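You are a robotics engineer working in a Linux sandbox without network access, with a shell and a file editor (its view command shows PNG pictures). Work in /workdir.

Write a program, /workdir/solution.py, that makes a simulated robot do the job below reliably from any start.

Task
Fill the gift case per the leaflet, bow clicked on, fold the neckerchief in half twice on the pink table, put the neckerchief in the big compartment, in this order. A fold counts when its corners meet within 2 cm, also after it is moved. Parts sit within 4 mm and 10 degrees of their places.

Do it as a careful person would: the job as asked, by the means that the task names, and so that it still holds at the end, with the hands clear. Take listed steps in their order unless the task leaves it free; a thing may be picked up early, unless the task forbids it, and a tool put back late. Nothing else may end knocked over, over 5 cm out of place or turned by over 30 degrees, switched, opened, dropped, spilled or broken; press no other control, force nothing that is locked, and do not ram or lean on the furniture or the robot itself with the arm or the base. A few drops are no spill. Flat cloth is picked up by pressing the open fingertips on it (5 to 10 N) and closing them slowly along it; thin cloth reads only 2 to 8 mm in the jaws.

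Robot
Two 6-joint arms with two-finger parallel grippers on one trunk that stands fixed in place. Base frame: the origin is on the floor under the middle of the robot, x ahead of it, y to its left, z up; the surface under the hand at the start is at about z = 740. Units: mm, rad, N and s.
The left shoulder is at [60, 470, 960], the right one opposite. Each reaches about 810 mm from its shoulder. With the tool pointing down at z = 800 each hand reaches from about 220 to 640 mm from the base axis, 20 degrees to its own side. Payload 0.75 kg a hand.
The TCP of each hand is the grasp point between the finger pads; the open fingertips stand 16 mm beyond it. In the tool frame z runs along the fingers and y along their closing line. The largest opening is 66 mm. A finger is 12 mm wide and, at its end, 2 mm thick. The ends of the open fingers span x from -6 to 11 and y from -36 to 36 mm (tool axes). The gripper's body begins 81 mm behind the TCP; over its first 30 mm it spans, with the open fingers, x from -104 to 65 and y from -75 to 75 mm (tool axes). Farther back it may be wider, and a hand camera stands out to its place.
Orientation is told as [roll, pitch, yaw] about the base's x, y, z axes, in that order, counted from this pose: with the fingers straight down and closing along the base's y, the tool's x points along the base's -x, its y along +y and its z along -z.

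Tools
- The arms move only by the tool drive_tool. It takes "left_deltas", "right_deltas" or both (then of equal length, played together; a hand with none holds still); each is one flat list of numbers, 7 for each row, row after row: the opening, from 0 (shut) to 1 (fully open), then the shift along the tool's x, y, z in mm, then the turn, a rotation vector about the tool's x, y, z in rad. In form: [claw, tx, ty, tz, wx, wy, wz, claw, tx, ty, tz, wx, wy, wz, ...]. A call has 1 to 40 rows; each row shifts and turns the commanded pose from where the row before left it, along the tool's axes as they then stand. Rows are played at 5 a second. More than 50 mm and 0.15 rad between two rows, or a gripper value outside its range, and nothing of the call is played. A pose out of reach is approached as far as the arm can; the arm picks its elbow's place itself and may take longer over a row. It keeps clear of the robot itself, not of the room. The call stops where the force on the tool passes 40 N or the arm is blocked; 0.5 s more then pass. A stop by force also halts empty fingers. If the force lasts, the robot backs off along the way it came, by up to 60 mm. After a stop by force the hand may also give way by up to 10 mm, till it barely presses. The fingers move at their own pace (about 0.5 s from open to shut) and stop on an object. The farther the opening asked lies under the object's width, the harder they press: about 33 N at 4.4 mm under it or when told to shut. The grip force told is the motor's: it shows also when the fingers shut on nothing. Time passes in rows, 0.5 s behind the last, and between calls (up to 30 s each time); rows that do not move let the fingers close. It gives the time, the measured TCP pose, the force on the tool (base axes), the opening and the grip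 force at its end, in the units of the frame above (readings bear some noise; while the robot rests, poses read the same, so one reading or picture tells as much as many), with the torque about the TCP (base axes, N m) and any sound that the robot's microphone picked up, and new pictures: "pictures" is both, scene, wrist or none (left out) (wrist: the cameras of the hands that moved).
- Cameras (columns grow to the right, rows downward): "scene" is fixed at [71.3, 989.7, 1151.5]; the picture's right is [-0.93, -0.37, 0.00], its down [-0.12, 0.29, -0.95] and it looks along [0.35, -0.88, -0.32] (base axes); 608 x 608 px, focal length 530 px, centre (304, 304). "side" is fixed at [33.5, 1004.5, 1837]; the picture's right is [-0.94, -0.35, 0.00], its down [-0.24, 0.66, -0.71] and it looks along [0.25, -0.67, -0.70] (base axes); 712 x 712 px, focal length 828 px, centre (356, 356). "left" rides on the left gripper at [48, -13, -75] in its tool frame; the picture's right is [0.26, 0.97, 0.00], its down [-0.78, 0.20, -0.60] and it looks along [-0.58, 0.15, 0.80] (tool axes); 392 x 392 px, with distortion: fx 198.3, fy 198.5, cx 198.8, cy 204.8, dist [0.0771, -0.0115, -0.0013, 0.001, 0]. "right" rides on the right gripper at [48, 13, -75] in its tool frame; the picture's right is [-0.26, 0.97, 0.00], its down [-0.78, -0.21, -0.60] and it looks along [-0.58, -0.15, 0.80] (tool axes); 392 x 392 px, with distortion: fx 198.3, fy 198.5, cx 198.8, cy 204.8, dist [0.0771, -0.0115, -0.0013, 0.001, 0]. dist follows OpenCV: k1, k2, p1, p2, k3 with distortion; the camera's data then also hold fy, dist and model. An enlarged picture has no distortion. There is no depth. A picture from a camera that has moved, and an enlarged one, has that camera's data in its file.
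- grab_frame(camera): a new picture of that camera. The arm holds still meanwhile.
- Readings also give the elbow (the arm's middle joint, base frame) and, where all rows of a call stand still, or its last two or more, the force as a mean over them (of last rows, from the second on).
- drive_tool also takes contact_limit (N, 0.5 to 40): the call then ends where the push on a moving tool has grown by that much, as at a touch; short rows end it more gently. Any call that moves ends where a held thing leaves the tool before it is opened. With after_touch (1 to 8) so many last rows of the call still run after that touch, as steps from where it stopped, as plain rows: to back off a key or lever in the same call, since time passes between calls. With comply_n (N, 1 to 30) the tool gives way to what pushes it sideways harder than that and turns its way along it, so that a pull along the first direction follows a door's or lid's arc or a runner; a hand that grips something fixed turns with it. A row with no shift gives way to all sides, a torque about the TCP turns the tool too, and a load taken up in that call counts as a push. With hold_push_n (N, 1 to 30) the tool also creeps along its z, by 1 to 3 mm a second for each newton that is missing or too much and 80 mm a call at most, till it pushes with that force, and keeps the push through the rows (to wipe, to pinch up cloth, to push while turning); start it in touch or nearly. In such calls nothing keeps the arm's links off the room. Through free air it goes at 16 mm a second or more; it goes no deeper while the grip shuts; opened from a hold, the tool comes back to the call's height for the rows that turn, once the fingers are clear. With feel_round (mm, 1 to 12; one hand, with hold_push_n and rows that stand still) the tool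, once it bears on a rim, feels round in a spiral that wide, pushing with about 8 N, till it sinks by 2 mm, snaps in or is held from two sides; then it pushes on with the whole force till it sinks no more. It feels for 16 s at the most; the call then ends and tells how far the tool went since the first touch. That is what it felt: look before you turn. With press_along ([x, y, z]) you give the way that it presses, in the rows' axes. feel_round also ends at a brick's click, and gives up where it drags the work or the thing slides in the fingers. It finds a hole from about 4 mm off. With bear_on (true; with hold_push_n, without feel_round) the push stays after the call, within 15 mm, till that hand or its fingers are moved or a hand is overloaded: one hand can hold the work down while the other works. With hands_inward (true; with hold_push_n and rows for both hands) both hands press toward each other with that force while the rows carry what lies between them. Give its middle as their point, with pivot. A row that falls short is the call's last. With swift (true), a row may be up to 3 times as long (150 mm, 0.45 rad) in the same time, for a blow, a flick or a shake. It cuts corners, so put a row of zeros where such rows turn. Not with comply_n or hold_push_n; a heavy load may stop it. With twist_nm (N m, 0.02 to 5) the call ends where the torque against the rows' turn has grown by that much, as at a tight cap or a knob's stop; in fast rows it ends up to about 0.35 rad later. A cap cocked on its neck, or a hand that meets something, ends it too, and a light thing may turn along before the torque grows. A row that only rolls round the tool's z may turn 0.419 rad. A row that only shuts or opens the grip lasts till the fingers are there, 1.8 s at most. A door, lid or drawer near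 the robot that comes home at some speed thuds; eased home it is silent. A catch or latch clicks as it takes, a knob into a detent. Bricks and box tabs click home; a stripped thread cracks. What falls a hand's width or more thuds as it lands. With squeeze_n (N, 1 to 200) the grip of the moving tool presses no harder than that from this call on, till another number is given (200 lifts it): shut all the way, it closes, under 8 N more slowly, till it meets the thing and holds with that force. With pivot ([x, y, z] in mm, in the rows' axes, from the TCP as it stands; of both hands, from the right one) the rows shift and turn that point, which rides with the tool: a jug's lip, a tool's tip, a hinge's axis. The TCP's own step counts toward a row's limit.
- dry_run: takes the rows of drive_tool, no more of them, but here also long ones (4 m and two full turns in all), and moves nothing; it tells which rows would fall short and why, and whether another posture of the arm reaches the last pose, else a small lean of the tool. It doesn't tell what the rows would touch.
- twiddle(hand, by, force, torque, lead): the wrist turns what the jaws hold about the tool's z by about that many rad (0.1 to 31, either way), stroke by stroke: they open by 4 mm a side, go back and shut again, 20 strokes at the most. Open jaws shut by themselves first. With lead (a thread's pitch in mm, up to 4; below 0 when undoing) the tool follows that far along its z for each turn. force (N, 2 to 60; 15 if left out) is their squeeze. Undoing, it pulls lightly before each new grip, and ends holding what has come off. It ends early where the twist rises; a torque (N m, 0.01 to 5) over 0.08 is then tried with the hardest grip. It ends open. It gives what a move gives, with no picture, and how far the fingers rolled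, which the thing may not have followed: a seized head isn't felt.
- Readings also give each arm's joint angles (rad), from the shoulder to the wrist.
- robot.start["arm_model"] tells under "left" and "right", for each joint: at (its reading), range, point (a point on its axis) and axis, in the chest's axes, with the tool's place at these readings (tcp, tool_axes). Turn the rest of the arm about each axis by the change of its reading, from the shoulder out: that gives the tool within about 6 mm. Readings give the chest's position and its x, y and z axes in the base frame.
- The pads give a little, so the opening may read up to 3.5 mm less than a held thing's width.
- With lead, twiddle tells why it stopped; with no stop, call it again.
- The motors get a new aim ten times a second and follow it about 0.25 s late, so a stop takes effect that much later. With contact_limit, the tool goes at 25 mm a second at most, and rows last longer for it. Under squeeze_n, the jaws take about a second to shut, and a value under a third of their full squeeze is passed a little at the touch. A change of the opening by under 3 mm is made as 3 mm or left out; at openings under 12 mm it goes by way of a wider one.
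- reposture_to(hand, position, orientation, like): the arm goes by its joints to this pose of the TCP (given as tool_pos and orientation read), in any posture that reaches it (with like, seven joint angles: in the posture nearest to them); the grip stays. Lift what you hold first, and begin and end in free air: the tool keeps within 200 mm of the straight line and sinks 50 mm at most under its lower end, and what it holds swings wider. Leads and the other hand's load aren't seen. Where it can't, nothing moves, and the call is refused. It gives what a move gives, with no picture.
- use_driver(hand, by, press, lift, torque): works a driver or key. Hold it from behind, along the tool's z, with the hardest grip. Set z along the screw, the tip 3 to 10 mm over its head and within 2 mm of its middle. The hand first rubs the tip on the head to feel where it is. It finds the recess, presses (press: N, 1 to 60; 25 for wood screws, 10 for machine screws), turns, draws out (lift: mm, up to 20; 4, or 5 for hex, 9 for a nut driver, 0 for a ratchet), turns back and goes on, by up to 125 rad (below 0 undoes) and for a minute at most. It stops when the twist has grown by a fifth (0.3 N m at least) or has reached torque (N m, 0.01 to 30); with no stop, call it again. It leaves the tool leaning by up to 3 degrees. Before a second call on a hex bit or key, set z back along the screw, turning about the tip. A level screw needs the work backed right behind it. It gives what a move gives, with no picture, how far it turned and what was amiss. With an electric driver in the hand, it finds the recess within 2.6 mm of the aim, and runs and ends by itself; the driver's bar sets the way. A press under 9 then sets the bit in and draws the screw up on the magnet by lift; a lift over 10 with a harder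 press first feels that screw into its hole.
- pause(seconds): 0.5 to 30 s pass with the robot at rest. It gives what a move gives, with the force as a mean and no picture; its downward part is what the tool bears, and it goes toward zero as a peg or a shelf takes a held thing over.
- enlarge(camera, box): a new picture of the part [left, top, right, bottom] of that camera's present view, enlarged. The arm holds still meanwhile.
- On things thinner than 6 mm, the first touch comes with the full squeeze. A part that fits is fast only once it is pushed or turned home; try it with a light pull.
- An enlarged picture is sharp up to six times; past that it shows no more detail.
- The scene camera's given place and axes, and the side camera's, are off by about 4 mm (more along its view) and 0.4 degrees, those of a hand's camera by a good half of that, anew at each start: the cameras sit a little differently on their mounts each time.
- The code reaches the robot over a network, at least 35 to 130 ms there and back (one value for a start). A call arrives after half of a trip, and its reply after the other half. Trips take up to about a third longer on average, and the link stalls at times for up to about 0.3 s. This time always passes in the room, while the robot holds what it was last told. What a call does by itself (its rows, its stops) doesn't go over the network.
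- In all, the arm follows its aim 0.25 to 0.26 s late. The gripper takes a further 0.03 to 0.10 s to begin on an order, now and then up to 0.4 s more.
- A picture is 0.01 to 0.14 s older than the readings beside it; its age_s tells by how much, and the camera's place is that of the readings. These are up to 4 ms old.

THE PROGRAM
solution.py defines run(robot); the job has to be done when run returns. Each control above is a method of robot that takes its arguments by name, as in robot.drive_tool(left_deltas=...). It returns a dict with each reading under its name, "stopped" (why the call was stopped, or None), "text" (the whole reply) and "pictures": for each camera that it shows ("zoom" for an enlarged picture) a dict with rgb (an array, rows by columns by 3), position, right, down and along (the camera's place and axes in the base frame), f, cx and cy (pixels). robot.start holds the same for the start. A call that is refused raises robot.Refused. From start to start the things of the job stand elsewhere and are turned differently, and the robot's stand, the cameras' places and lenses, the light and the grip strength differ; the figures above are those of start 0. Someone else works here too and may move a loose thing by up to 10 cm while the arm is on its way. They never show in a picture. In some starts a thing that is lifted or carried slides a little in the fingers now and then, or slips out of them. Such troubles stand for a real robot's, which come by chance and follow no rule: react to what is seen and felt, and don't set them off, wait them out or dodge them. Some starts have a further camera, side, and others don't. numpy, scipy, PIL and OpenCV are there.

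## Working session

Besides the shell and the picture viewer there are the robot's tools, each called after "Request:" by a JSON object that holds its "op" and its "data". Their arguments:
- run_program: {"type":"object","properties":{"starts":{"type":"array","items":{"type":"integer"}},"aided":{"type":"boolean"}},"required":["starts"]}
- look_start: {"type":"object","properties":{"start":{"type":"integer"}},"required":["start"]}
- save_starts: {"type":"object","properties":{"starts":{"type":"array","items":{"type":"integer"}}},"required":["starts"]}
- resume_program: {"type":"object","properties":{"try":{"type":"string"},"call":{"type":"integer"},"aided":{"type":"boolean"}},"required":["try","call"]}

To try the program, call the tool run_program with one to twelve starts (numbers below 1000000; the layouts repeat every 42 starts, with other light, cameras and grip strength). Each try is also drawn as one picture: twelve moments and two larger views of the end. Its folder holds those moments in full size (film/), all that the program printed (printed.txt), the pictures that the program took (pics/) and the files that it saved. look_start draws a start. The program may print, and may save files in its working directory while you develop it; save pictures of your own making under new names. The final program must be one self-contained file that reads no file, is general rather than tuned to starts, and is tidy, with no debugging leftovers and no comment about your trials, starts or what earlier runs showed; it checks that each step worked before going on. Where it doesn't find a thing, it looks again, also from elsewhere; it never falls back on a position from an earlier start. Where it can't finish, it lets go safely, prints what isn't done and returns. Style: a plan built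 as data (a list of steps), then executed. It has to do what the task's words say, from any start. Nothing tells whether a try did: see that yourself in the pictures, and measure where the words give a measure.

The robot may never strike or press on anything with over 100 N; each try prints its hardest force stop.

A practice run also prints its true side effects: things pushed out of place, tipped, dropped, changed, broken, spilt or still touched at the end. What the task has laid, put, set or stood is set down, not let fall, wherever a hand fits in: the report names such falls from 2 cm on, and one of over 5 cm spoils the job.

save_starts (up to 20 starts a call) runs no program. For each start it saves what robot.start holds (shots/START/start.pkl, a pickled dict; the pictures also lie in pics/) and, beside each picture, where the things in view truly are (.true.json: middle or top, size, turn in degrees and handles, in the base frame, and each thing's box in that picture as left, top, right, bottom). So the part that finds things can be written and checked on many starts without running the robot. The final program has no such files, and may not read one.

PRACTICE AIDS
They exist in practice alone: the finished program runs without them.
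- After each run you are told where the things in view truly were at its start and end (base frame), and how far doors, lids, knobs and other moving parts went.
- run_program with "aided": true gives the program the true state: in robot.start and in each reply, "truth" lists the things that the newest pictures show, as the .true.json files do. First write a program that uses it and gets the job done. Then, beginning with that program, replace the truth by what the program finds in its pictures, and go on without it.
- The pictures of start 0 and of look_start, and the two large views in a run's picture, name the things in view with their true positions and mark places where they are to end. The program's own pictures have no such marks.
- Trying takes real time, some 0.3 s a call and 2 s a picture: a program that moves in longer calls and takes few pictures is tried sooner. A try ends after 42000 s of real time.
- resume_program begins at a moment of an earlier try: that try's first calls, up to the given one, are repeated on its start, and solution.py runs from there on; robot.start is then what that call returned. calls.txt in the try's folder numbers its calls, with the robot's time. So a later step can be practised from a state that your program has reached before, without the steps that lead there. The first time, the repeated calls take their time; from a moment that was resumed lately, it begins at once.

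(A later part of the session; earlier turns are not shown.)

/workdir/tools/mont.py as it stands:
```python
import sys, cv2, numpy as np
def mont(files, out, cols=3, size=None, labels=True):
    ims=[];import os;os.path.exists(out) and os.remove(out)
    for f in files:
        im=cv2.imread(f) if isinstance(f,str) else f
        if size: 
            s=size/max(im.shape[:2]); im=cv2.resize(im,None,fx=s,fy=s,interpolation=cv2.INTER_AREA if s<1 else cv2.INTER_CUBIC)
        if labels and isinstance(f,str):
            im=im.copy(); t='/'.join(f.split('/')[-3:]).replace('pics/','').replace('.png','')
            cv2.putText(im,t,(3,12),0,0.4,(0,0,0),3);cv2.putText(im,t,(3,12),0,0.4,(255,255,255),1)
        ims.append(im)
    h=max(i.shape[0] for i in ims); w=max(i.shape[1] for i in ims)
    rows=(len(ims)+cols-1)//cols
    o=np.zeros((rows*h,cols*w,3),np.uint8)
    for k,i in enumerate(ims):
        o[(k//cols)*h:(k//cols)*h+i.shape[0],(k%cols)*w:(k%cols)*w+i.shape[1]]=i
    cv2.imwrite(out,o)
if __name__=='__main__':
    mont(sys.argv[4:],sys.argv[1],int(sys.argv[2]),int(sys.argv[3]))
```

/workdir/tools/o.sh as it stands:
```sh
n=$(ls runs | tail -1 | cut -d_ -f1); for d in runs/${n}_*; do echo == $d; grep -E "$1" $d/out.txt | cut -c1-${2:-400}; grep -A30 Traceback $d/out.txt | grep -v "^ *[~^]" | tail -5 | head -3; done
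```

```bash
cd /workdir && sh tools/o.sh 'PARAM|STOP|REL|TEST|GAPS|END|FLAT|SEEN|INCASE|CORNER|LEAN' 130
```

```text
== runs/046_start1
85 PARAM (10, 50, 17, 44)
107 CORNER right [0.6 1.6] [[-1, -2, 0]]
114 CORNER left [0.3 2.8] [[0, -3, 0]]
140 TEST 1 ['r', 'l'] [2.3, 2.3] [1.8, 1.8]
140 REL 1held [[-2, -2, 10]] [[0, 3, -2]] tips 30 17
147 SEEN [-23.5 167. ] [ -22.7 -166.6] [[1, 0, 0]] [[0, -5, 0]]
152 SEEN [ -0.9 169.4] [   2. -167.] [[0, -2, 0]] [[-1, -5, 0]]
159 REL 1land [[-1, 2, -2], [10, 7, -9]] [[-1, -1, 10], [9, -12, -6]] tips 20 30
165 GAPS [325, 335, 5, 14, 330, 339] 17
165 END [[-3, 332, 1], [8, 7, 2], [-1, -3, 0], [-1, 337, 0]]
230 FLAT [327.  154.7] [[167, -59, 1], [-158, -76, 1], [-167, -67, 0], [171, -61, 0]] 12.69
233 CORNER right [-2.   6.1] [[8, -5, 1], [-1, 4, 0]]
240 CORNER left [-6.  -6.6] []
254 STOP ['stopped in row 5 (left hand): the held thing left the tool; the commanded pose is now the measured one']
267 TEST 2 ['r', 'l'] [2.1, 1.8] [1.8, 1.8]
267 REL 2held [[-5, -20, 6], [-3, -10, 2]] [] tips 24 26
276 SEEN [ 8.  65.5] [-28.8 -62.2] [] [[-3, -4, 1], [1, -6, 0]]
282 SEEN [22.8 36. ] [-12.  -73.1] [] [[-2, -3, 1], [0, -4, 0]]
289 REL 2land [] [[-5, -23, -9], [-12, -15, 5], [-5, -8, 2], [-4, -23, -10]] tips 17 30
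296 GAPS [22, 22, 1, 8, 21, 21] 45
296 END [[-1, -6, 1], [19, 2, 9], [13, 7, 12], [0, -5, 0]]
359 GAPS [21, 17, 1, 6, 21, 17] 39
381 TEST 3 ['r'] [3.4] [2.6]
381 REL 3held [] tips 30
388 GAPS [24, 30, 2, 7, 24, 29] 85
398 GAPS [22, 33, 4, 11, 21, 32] 49
398 INCASE [[-28, -27, 6], [-20, -46, 16], [-14, -55, 18], [-24, -27, 6]]
== runs/046_start15
86 PARAM (21, 40, 21, 44)
108 CORNER right [1.9 0.4] [[-2, 0, 0]]
116 CORNER left [0.  0.6] [[0, -1, 0]]
140 STOP ['stopped in row 4 (left hand): the held thing left the tool; the commanded pose is now the measured one']
140 CARRY STOP [1.6, 0.0]
140 TEST 1 ['r', 'l'] [1.9, 1.6] [1.6, 0.0]
140 REL 1held [[-3, -17, 0]] [[-4, 12, -18]] tips 30 24
143 CORNER left [10.9 -1.2] [[-3, -5, 0]]
161 TEST 1 ['l'] [1.9] [1.6]
161 REL 1held [[-1, 12, 4]] tips 20
168 SEEN [-28.1 168.3] [  -9.8 -145.7] [[-2, 20, 0]] [[0, -6, 0]]
174 SEEN [  6.3 174.4] [  -2.4 -162.3] [[0, -2, 0]] [[-3, -5, 0]]
181 REL 1land [[-1, 12, 5], [26, 21, -8]] [[-3, -18, -1], [10, -20, -7]] tips 3 30
188 GAPS [328, 332, 17, 4, 335, 339] 17
188 END [[-1, 332, 4], [-2, 4, 1], [-2, 0, 0], [15, 339, 0]]
255 FLAT [329.  148.9] [[160, -66, 2], [-169, -77, 1], [-173, -77, 0], [167, -80, 0]] 13.29
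258 CORNER right [-1.   0.3] [[-3, -3, 1], [-7, -3, 0]]
266 CORNER left [-6.3  0.4] []
280 STOP ['stopped in row 3 (right hand): the held thing left the tool; the commanded pose is now the measured one']
294 TEST 2 ['r', 'l'] [1.9, 2.2] [1.9, 2.2]
294 REL 2held [[-8, -15, 2], [-3, -19, 0]] [] tips 13 18
303 SEEN [-10.9  67.2] [-26.8 -79.6] [] [[0, 16, 1], [2, -5, 0]]
309 SEEN [ 1.4 73.7] [ -2.  -73.6] [] [[-4, 12, 4], [0, -4, 0]]
316 REL 2land [] [[6, 0, -9], [-9, -15, 1], [-5, -18, -1], [8, -21, -10]] tips 12 28
323 GAPS [24, 20, 16, 10, 19, 14] 39
323 END [[-4, 17, 2], [13, 5, 15], [3, 2, 14], [2, 1, 0]]
392 GAPS [23, 20, 17, 8, 18, 14] 30
415 TEST 3 ['r'] [2.6] [2.2]
415 REL 3held [] tips 30
422 GAPS [27, 23, 20, 15, 19, 11] 73
433 GAPS [27, 23, 20, 10, 20, 13] 41
433 INCASE [[-14, -28, 8], [-31, -45, 21], [-34, -35, 19], [-34, -31, 6]]
== runs/046_start3
90 PARAM (10, 40, 21, 44)
125 CORNER right [0.9 0.5] [[0, 0, 0]]
132 CORNER left [0.6 1.4] [[-1, -1, 0]]
157 TEST 1 ['r', 'l'] [1.8, 1.6] [1.8, 1.6]
157 REL 1held [[-2, -5, 0]] [[-1, 6, 1]] tips 30 15
164 SEEN [ -9.6 166.9] [ -13.3 -168.4] [[-1, 0, 0]] [[0, -5, 0]]
171 SEEN [ -1.4 169.4] [  -0.1 -166.6] [[-1, -1, 0]] [[0, -5, 0]]
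178 REL 1land [[-2, 5, 1], [11, 6, -13]] [[-1, -5, 0], [10, -13, -6]] tips 17 30
186 GAPS [330, 338, 1, 11, 331, 339] 10
186 END [[-2, 335, 1], [-5, 4, 6], [1, -4, 0], [-1, 336, 0]]
251 FLAT [330.7 153.6] [[168, -72, 1], [-162, -68, 6], [-170, -75, 0], [169, -72, 0]] 13.65
260 CORNER right [-1.8  6.9] [[6, 2, 6], [-3, -5, 0]]
267 CORNER left [-4.1  3.2] []
284 STOP ['stopped in row 3 (right hand): the held thing left the tool; the commanded pose is now the measured one']
294 TEST 2 ['r', 'l'] [1.8, 2.1] [1.8, 2.1]
294 REL 2held [[-14, -14, 13], [-3, -23, -1]] [] tips 21 24
303 SEEN [-20.8  71.1] [-28.7 -80.9] [] [[0, -2, 1], [-2, -4, 0]]
309 SEEN [-3.5 77.9] [  0.3 -75.1] [] [[1, 0, 1], [0, -1, 0]]
316 REL 2land [] [[11, -15, -7], [-13, -13, 15], [-2, -23, 0], [10, -16, -8]] tips 20 25
323 GAPS [30, 20, 1, 34, 31, 19] 25
323 END [[1, 4, 0], [24, 7, 20], [-10, -1, 17], [0, 3, 0]]
397 GAPS [30, 20, 2, 36, 31, 19] 24
419 TEST 3 ['r'] [2.1] [2.1]
419 REL 3held [] tips 30
427 GAPS [31, 17, 4, 36, 35, 18] 86
438 GAPS [35, 17, 5, 35, 40, 18] 37
438 INCASE [[-30, -37, 6], [-24, -71, 14], [-35, -38, 23], [-30, -32, 6]]
== runs/046_start7
82 PARAM (21, 32, 17, 44)
103 CORNER right [0.1 1.6] [[0, -2, 0]]
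110 CORNER left [1.1 1.7] [[-1, -2, 0]]
132 TEST 1 ['r', 'l'] [1.6, 1.8] [1.6, 1.8]
132 REL 1held [[-2, -16, 9]] [[-2, 15, 8]] tips 30 24
139 SEEN [ -7.3 166.7] [ -11.8 -168.9] [[0, -2, 0]] [[0, -6, 0]]
145 SEEN [  0.6 168.6] [   0.6 -166.7] [[-1, -1, 0]] [[0, -6, 0]]
151 REL 1land [[-1, 16, 5], [11, 17, -9]] [[-2, -16, 9], [12, -24, -6]] tips 16 30
158 GAPS [328, 336, 8, 8, 332, 339] 16
158 END [[-3, 333, 7], [4, 4, 3], [1, -3, 0], [-1, 337, 0]]
222 FLAT [326.2 147.9] [[164, -78, 7], [-162, -77, 2], [-170, -73, 0], [169, -74, 0]] 11.74
229 CORNER right [-1.   2.3] [[2, -5, 2], [-5, -1, 0]]
236 CORNER left [-5.7  7.2] []
251 STOP ['stopped in row 4 (right hand): the held thing left the tool; the commanded pose is now the measured one']
265 TEST 2 ['r', 'l'] [1.9, 2.9] [1.9, 2.9]
265 REL 2held [[-3, -21, 2], [-2, -17, -1]] [] tips 17 19
273 SEEN [-8.2 70.4] [-23.2 -80.4] [] [[-4, -8, 7], [-1, -4, 0]]
279 SEEN [ 2.1 77.5] [ -1.5 -74.9] [] [[-4, -5, 7], [-2, -2, 0]]
286 REL 2land [] [[3, -22, -6], [-7, -19, 3], [-5, -16, 0], [8, -17, -9]] tips 15 30
293 GAPS [13, 13, 7, 6, 14, 11] 16
293 END [[-3, -2, 6], [7, 5, 12], [3, 9, 8], [-1, 3, 0]]
364 GAPS [15, 13, 8, 7, 15, 10] 17
387 TEST 3 ['r'] [1.8] [1.8]
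387 REL 3held [] tips 30
395 GAPS [12, 48, 9, 58, 19, 47] 68
405 GAPS [14, 43, 6, 52, 15, 43] 37
405 INCASE [[-42, -71, 9], [-32, -76, 18], [-62, -33, 13], [-37, -68, 6]]
```

```bash
cd /workdir && python3 tools/mont.py tmp/m.png 6 320 $(for s in 1 3 7 15; do for t in 2r 2over 2free 3flat 3over 3free; do ls runs/046_start$s/*_$t.jpg; done; done)
```

```text
(no output)
```

View /workdir/tmp/m.png

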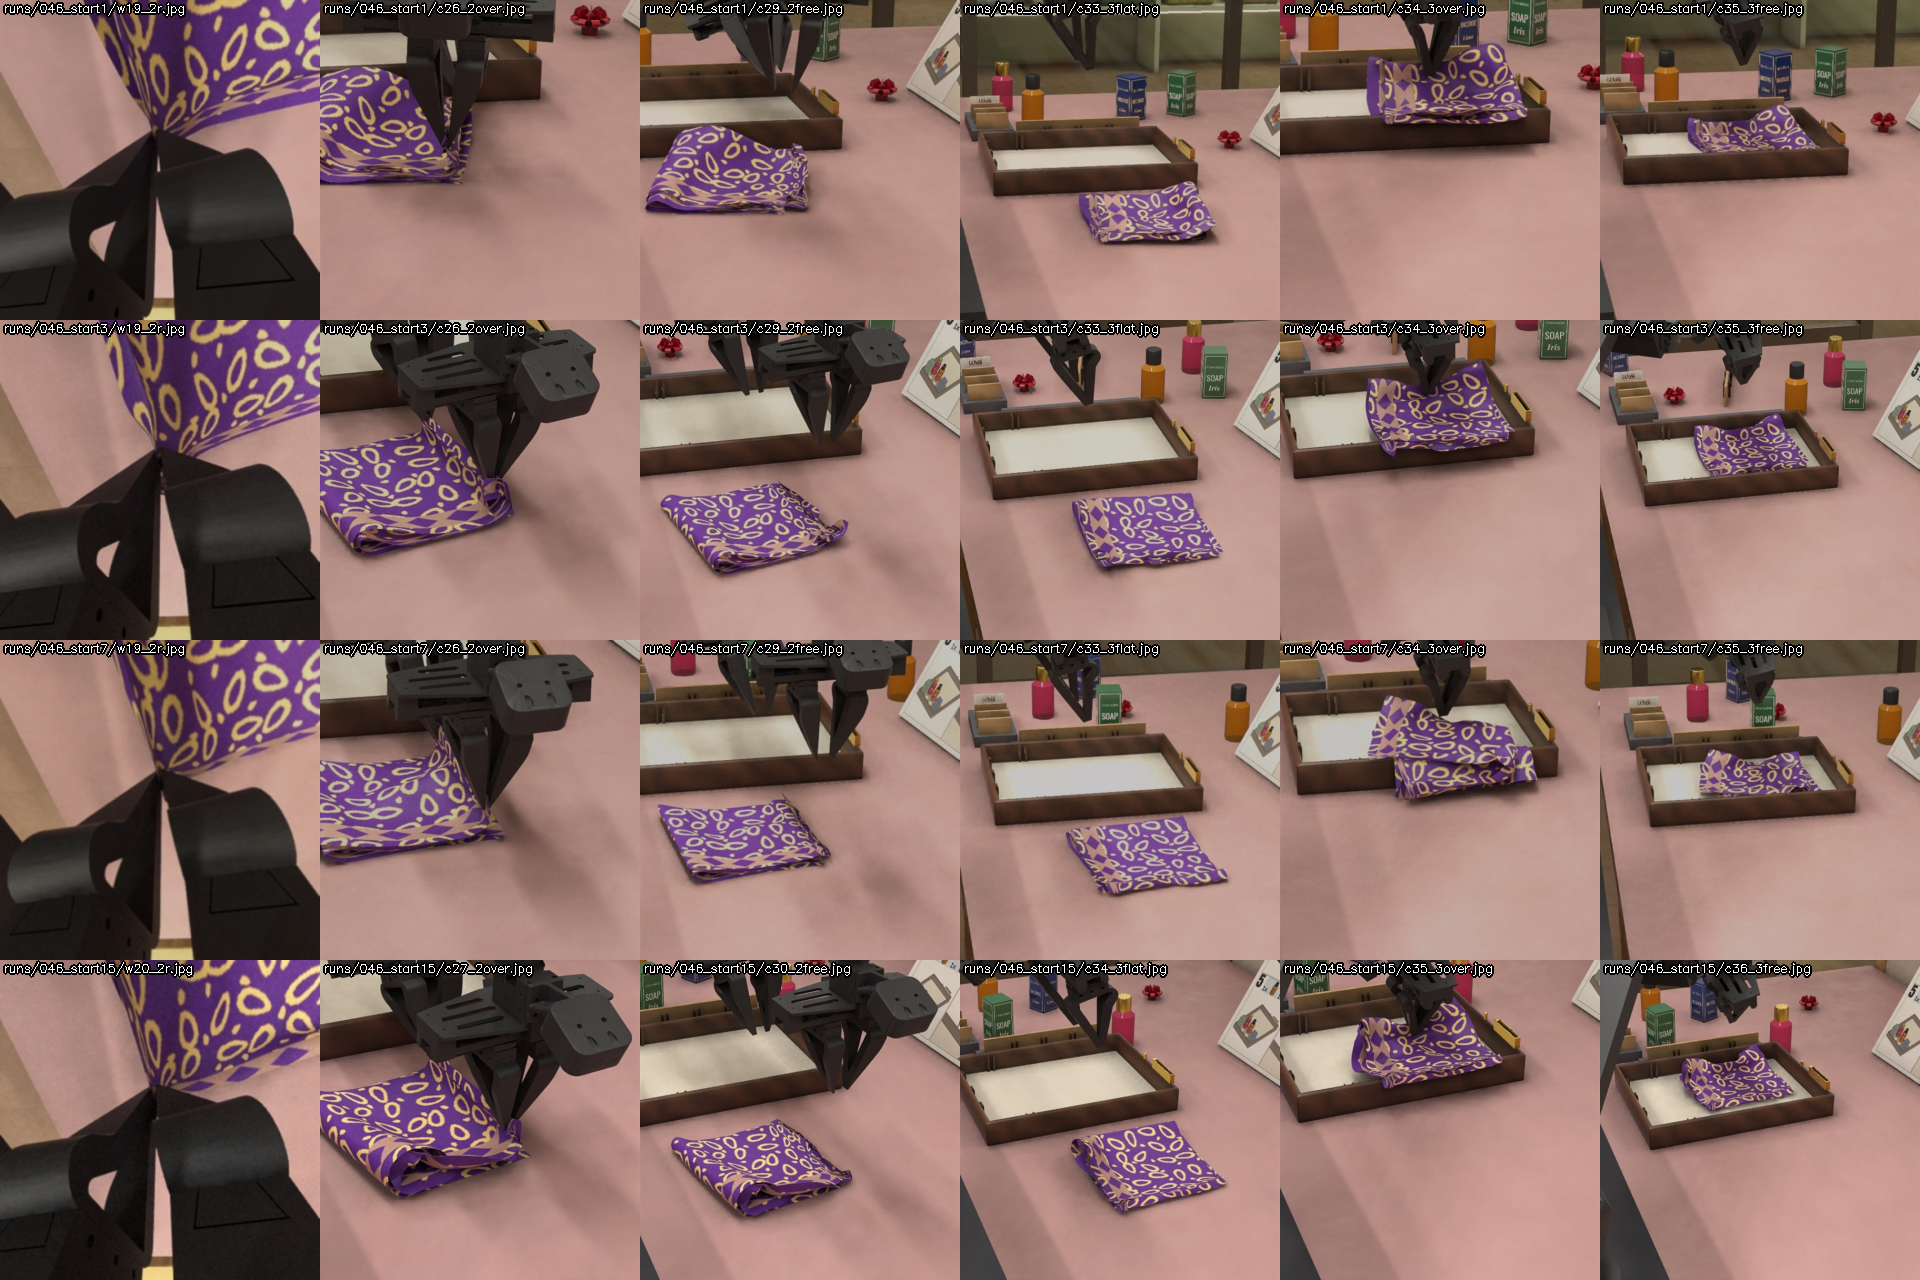

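```bash
cd /workdir && ls src tmp tools && wc -l src/* && cat src/sb_cloth.py && cat tmp/common.py tmp/fold.py tmp/main16.py
```

```text
src:
dev.py
s1_geometry.py
s2_shapes.py
s3_belief.py
s4_vision.py
s5_arm.py
s6_world.py
s7_routes.py
s8_parts.py
s9_assembly.py
sa_sight.py
sb_cloth.py
sz_plan.py

tmp:
a.png
a.py
b.png
b.py
bow.py
bow2.py
c.py
c1.py
c2.py
c3.py
cc.py
col.pkl
common.py
f.py
f2.py
fing.pkl
fold.py
geo.pkl
k.py
kp.py
m.png
m2.png
main1.py
main10.py
main11.py
main12.py
main13.py
main14.py
main15.py
main16.py
main2.py
main3.py
main4.py
main5.py
main6.py
main7.py
main8.py
main9.py
map.py
mem.py
o0
o1
o2
o6
p.py
pc.py
r0
r6
reg.pkl
sa_old.py
tr.py
v
var

tools:
at.py
b.sh
bund.py
cl.sh
col.py
core0.py
csim.py
ed.py
fing.py
fric.py
geo.py
lib.py
mont.py
o.sh
rect.py
reg.py
tab.py
tcase.py
tsurv.py
  191 src/dev.py
  110 src/s1_geometry.py
  152 src/s2_shapes.py
  125 src/s3_belief.py
  324 src/s4_vision.py
  134 src/s5_arm.py
  124 src/s6_world.py
  101 src/s7_routes.py
  146 src/s8_parts.py
  299 src/s9_assembly.py
   82 src/sa_sight.py
   83 src/sb_cloth.py
   38 src/sz_plan.py
 1909 total


# ---------------------------------------------------------------------------------------------
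# Handling the cloth
# ---------------------------------------------------------------------------------------------

def on_top(pose, height=0.0):
    """The tool pose with its lowest fingertip at that height."""
    return raised(pose, height - apply(pose, FINGER_POINTS)[:, 2].min())


def edge_hand(arm, lean):
    """In the cloth's frame: the hand that closes along x, with its camera on the left, leaning to its own side."""
    return on_top(hand_at((0, 0, 0), -QUARTER, arm.sign * lean))


def least_lean(arm, spot):
    for lean in np.arange(0, 0.8, 0.02):
        if arm.reaches(raised(spot, 30) @ edge_hand(arm, lean), 0.1):
            return lean
    raise Trouble("the neckerchief is out of reach")


def hands_gap(one, other):
    return ARM_SHAPES[5].distances(apply(inv(one) @ other, ARM_POINTS[5])).min()


def press_on(arm, pose, force, thickness=0.7):
    arm.settle(raised(pose, 6), 1.5)
    arm.move(raised(pose, thickness - 1.2), step=3)
    arm.push(-force * UP)
    arm.tool.feel_height(arm.tip(), (on_top(arm.pose(), TABLE_Z + thickness) - arm.pose())[2, 3])
    note("touch", arm.side, (arm.pose() - pose)[:3, 3], turn_of(inv(pose) @ arm.pose()) * 1e3, arm.force)  # DEV


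def slide(world, goal, spot=(0, 0, 0), force=2.0):
    """Moves the cloth over the table, with the open fingertips pressed on a spot of it."""
    arm, cloth = world.arms["right"], world.cloth
    start, hands = cloth.pose(), [on_top(hand_at(spot, yaw)) for yaw in spins(8)]
    hand = min(hands, key=lambda hand: sum(strain(arm, pose @ hand, 30) for pose in [start] + between(start, goal, 6)))
    arm.grip = FULL_OPENING
    travel(world, arm, raised(start @ hand, 40))
    press_on(arm, start @ hand, force)
    arm.push(-force * UP, [pose @ hand for pose in line(start, goal, 6, 0.04)])
    arm.move(raised(arm.pose(), 40))
    cloth.put(None, goal, on_table(6, 0.08))


def lean_into_reach(arm, pose):
    """The pose, leaned about its fingertips away from the shoulder as little as it takes."""
    tip = apply(pose, FINGERTIP)
    axis = unit(np.cross(tip - SHOULDERS[arm.side], UP))
    for lean in np.arange(0, 0.9, 0.01):
        leaned = frame(tip, axis * lean) @ frame(-tip) @ pose
        if arm.reaches(leaned, 0.07):
            return leaned
    raise Trouble("out of reach")


def carry(goals, step=10.0, learn=0.0):
    """Takes the hands to their goals together, the fingertips in straight lines."""
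    count, paths = max(len(line(arm.pose(), goal, step)) for arm, goal in goals.items()), {}
    for arm, goal in goals.items():
        tips = between(arm.pose() @ frame(FINGERTIP), goal @ frame(FINGERTIP), count)
        paths[arm] = [arm.tool.readings_at(lean_into_reach(arm, tip @ frame(-FINGERTIP))) for tip in tips]
    try:
        drive(paths, {}, learn)
    except Trouble:
        note('CARRY STOP', [arm.tool.opening for arm in goals])  # DEV


def gather(arms, force):
    """Closes the fingers slowly along the table."""
    for _ in range(4):
        count = int(max(arm.tool.opening for arm in arms) / 3.6) + 1
        grips = {arm: np.r_[np.linspace(arm.tool.opening, 0, count + 1)[1:], 0] for arm in arms}
        rows = {arm: [[opening * (opening > 9) / FULL_OPENING] + [0] * 6 for opening in grips[arm]] for arm in arms}
        try:
            return play(rows, squeeze_n=200)
        except Trouble:  # a fold that gives way between the pads ends the call
            for arm in arms:
                arm.grip = arm.tool.opening * (arm.tool.opening > 9)
                arm.push(-force * UP)
def shot(world, tag):
    top(world, 'side')
    c = np.array([a.tip() for a in world.arms.values() if a.tip()[2] < 1000 and abs(a.tip()[1]) < 500] or [DEV['corners'].mean(0)])
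    m = world.cloth.pose()[:3, 3][None]
    return see(world, tag, ['scene'], np.r_[DEV['corners'] + 25, DEV['corners'] - 25, c + 40, c - 40, c - (0, 0, 1) * (c - 740), m + 70, m - 70])

def locate(world, cloth):
    B = cloth.pose()
    views = [world.picture(n) for n in ('left', 'right')] + [world.picture(n, around(cloth, 30)) for n in world.fixed_cameras]
    note('track', world.track(cloth, [x for x in views if x], on_table(2, 0.01)), (inv(B) @ cloth.pose())[:2, 3], np.degrees(turn_of(inv(B) @ cloth.pose())[2]))
    return cloth.pose()

def setup(robot):
    world = World(robot); DEV['draw'] = False; L, R = world.arms['left'], world.arms['right']
    survey(world); draw_case_near(world); park(world, L)
    cloth = world.cloth
    cloth.anchor = cloth.anchor @ yawed(min(spins(4), key=lambda a: abs(turn_of(cloth.pose() @ yawed(a))[2])))
    return world, cloth, L, R

def gaps(world, c):
    note('GAPS', [int(norm(c[i] - c[j])) for i, j in itertools.combinations(range(4), 2)], top(world))

def quick(robot, at=(410, -380)):
    world = World(robot); DEV['draw'] = False
    L, R = world.arms['left'], world.arms['right']
    for a in (L, R): a.resync()
    find_case(world); views = look_round(world, R)
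    def true():
        top(world, 'side'); c = DEV['corners']
        return frame((*c.mean(0)[:2], 740), (0, 0, heading(c[2] - c[1] + c[3] - c[0])))
    cloth = world.cloth = world.add('neckerchief', CLOTH); world.identify(cloth, views + [world.picture(n) for n in world.fixed_cameras], [(1, true())], on_table(8, 0.03))
    slide(world, frame((*at, 740))); R.move(raised(R.pose(), 130), step=25); locate(world, cloth)
    return world, cloth, cloth.pose() @ inv(true()), L, R

def wrist(world, arm, tag, r=45):
    view = world.picture(arm.side, arm.tip() + centred(2 * r, 2 * r, 2)); DEV['k'] = DEV.get('k', 0) + 1
    cv2.imwrite('w%02d_%s.jpg' % (DEV['k'], tag), np.uint8(np.clip(view.rgb[..., ::-1], 0, 255)))
def true(world):
    top(world, 'side'); return apply(DEV['M'], DEV['corners'])

def filled(world, arm):
    K = world.case.pose(); r = Room(world, arm, world.things)
    r.solids += [(CASE, inv(K))] + [(a[0].shape, inv(K @ a[1].local)) for _, _, a in PLAN if len(a) == 2 and isinstance(a[0], Kind)]
    return int(r.arm_gap(arm.pose()))

def rel(world, F, holds, tag, r=80):
    c = apply(inv(F), true(world)); out = []
    for a in holds:
        d = c - apply(inv(F), a.tip()); out += [d[norm(d, axis=1) < r].round().astype(int).tolist()]
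    note('REL', tag, *out, 'tips', *[filled(world, a) for a in holds])

def pinch(world, spots, hands, op, th, tag, f=12):
    for a in spots:
        P = on_top(spots[a] @ frame(turn=(0, -0.8 * th / op, 0)) @ hands[a], 740)
        a.grip = op; a.move(raised(P, 28), step=15); press_on(a, P, f, 0.2)
    gather(list(spots), f); o = [a.tool.opening for a in spots]
    carry({a: raised(spots[a] @ hands[a], 16) for a in spots}, 5)
    for a in spots:
        if not a.in_step: a.resync()
    note('TEST', tag, [a.side[0] for a in spots], o, [a.tool.opening for a in spots]); rel(world, spots[a], spots, tag + 'held')
    return [a for a in spots if a.tool.opening < 0.5]

def fold(world, tag, inset, op):
    cloth = world.cloth; L, R = world.arms['left'], world.arms['right']; S = [L, R]; n = int(tag)
    hx, hy = cloth.shape.high[:2]; B = cloth.pose()
    if tag == '1':
        top(world, 'side'); c = DEV['corners']
        DEV['M'] = B @ inv(frame((*c.mean(0)[:2], 740), (0, 0, heading(c[2] - c[1] + c[3] - c[0]))))
    else: note('FLAT', 2 * cloth.shape.high[:2], apply(inv(B), true(world)).round().astype(int).tolist(), np.degrees(heading(B[:, 0])))
    C = {a: B @ frame((-hx, a.sign * hy, 0)) for a in S}; ins = {L: inset if n == 1 else 18, R: inset}
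    spot = lambda a: C[a] @ frame((op / 2 - 7, -a.sign * ins[a], 0))
    def leaned():
        right = edge_hand(R, least_lean(R, spot(R)))
        return {R: right, L: next(edge_hand(L, l) for l in np.arange(least_lean(L, spot(L)), 1, 0.02) if min(hands_gap(raised(spot(L), h) @ edge_hand(L, l), spot(R) @ right) for h in (0, 25)) > 14)}
    todo = [R, L]
    for k in range(4):
        hands = leaned()
        for a in todo:
            a.grip = op; travel(world, a, lean_into_reach(a, spot(a) @ frame((0, -30 * (a is R), 50)) @ hands[a]))
            C0 = C[a]; C[a] = find_corner(world, a, C0, (-1, a.sign))
            d = apply(inv(C[a]), true(world)); note('CORNER', a.side, (inv(C0) @ C[a])[:2, 3], d[norm(d, axis=1) < 60].round().astype(int).tolist())
        hands = leaned(); todo = pinch(world, {a: spot(a) for a in todo}, hands, op, n, tag)
        if not todo: break
    else: raise Trouble('no hold')
    A = between(spot(L), spot(R), 2)[0]; half = norm((spot(L) - spot(R))[:3, 3]) / 2
    holds = {a: frame((0, a.sign * (half + 1), 0)) @ hands[a] for a in S}
    go = lambda x, y, z, **k: carry({a: A @ frame((x, y, z)) @ holds[a] for a in S}, **k)
    aside = np.clip(apply(inv(spot(L)), world.case.pose()[:3, 3] + (20, -166, 0))[1], -40, 40)
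    go(0, 0, 50); wrist(world, R, tag + 'r', 70); wrist(world, L, tag + 'l', 70)
    go(0, aside, 120); go(0, aside, 210); shot(world, tag + 'up'); A = A @ frame((155, aside, 0))
    for k, (x, z) in enumerate([(-60, 100), (-24, 54)]):
        cs = {a: find_corner(world, a, A @ frame((0, a.sign * (half + inset), 0)), (1, a.sign), 60 - 35 * k) for a in S}
        T = true(world); note('SEEN', *[(inv(A) @ C)[:2, 3] for C in cs.values()], *[d[norm(d, axis=1) < 60].round().astype(int).tolist() for C in cs.values() for d in [apply(inv(C), T)]])
        t = heading((cs[L] - cs[R])[:, 3]) - QUARTER
        A = frame((cs[L] + cs[R])[:3, 3] / 2, (0, 0, t)) if n == 1 and k else frame(cs[R][:3, 3], (0, 0, t)) @ frame((0, half + inset - 4, 0))
        if k == 0: go(-110, 0, 150)
        go(x, 0, z, step=8, learn=0.7)
    x = -11
    go(x - 2, 0, 24, step=6, learn=0.7); shot(world, tag + 'over')
    go(x, 0, 3 + 3 * n); rel(world, B, holds, tag + 'land'); grips(world, holds, [16, 16]); go(x + 6, 0, 8 + 3 * n, step=5)
    carry({a: a.pose() @ frame((0, 0, -45)) for a in S}, 6)
    for a in S: wrist(world, a, tag + 'free' + a.side[0], 70)
    carry({a: a.pose() @ frame((0, 0, -60)) for a in S}, 15)
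    gaps(world, shot(world, tag + 'free')); F = A @ frame((0, -half - inset, 0)); note('END', apply(inv(F), true(world)).round().astype(int).tolist())
    cloth.put(None, A @ frame((-80, 0, 0), (0, 0, QUARTER * (tag == '1'))), np.zeros(6))
    park(world, L); look_at_cloth(world, R)

def stow(world):
    cloth = world.cloth; L, R = world.arms['left'], world.arms['right']; hx, hy = cloth.shape.high[:2]; K = world.case.pose()
    G = K @ frame((32, -107 - 50 - hx, 0), (0, 0, -QUARTER))
    for k in range(2):
        slide(world, G @ yawed(0.1 * turn_of(inv(cloth.pose()) @ G)[2]), force=1); look_at_cloth(world, R)
    gaps(world, shot(world, '3flat')); hx = cloth.shape.high[0]
    A = cloth.pose() @ frame((-hx - 7 + 22, 0, 0)); holds = {R: on_top(hand_at((0, 0, 0), QUARTER))}
    R.grip = 44; travel(world, R, raised(A @ holds[R], 60)); pinch(world, {R: A}, holds, 44, 3, '3', 6)
    at = lambda y, h: K @ frame((32, y, h), (0, 0, -QUARTER))
    def go(*st):
        for p in st: carry({R: p @ holds[R]}, 8)
    go(at(-135, 62), at(-75, 58), at(-20, 45)); gaps(world, shot(world, '3over'))
    go(at(62, 18)); R.set_grip(16); go(at(72, 30), at(40, 120)); gaps(world, shot(world, '3free'))
    note('INCASE', apply(inv(K), true(world)).round().astype(int).tolist())

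def stage(world, look, yaw=0.22):
    cloth = world.cloth
    for k in range(3):
        corner = frame((273, world.case.pose()[1, 3] - 211, 740), (0, 0, yaw)); goal = corner @ frame(cloth.shape.high * (1, -1, 0))
        miss = inv(corner) @ cloth.pose() @ frame(cloth.shape.high * (-1, 1, 0)); note('STAGE', miss[:2, 3], np.degrees(turn_of(miss)[2]))
        if norm(miss[:2, 3]) < 10 and abs(turn_of(miss)[2]) < 0.08: return
        slide(world, goal @ yawed(0.12 * turn_of(inv(cloth.pose()) @ goal)[2])); look()
def main(robot):
    v = variant(); world, cloth, L, R = setup(robot); i1, o1, inset, op = P = [(21, 40, 21, 44), (10, 40, 21, 44), (10, 50, 17, 44), (21, 32, 17, 44)][v]; note('PARAM', P)
    def look():
        R.move(within_reach(R, raised(R.pose(), 150)), step=25); locate(world, cloth)
    stage(world, look)
    fold(world, '1', i1, o1)
    slide(world, frame((430, -270, 740)), (120, -15, 0)); look_at_cloth(world, R)
    stage(world, lambda: look_at_cloth(world, R))
    fold(world, '2', inset, op)
    stow(world)
```

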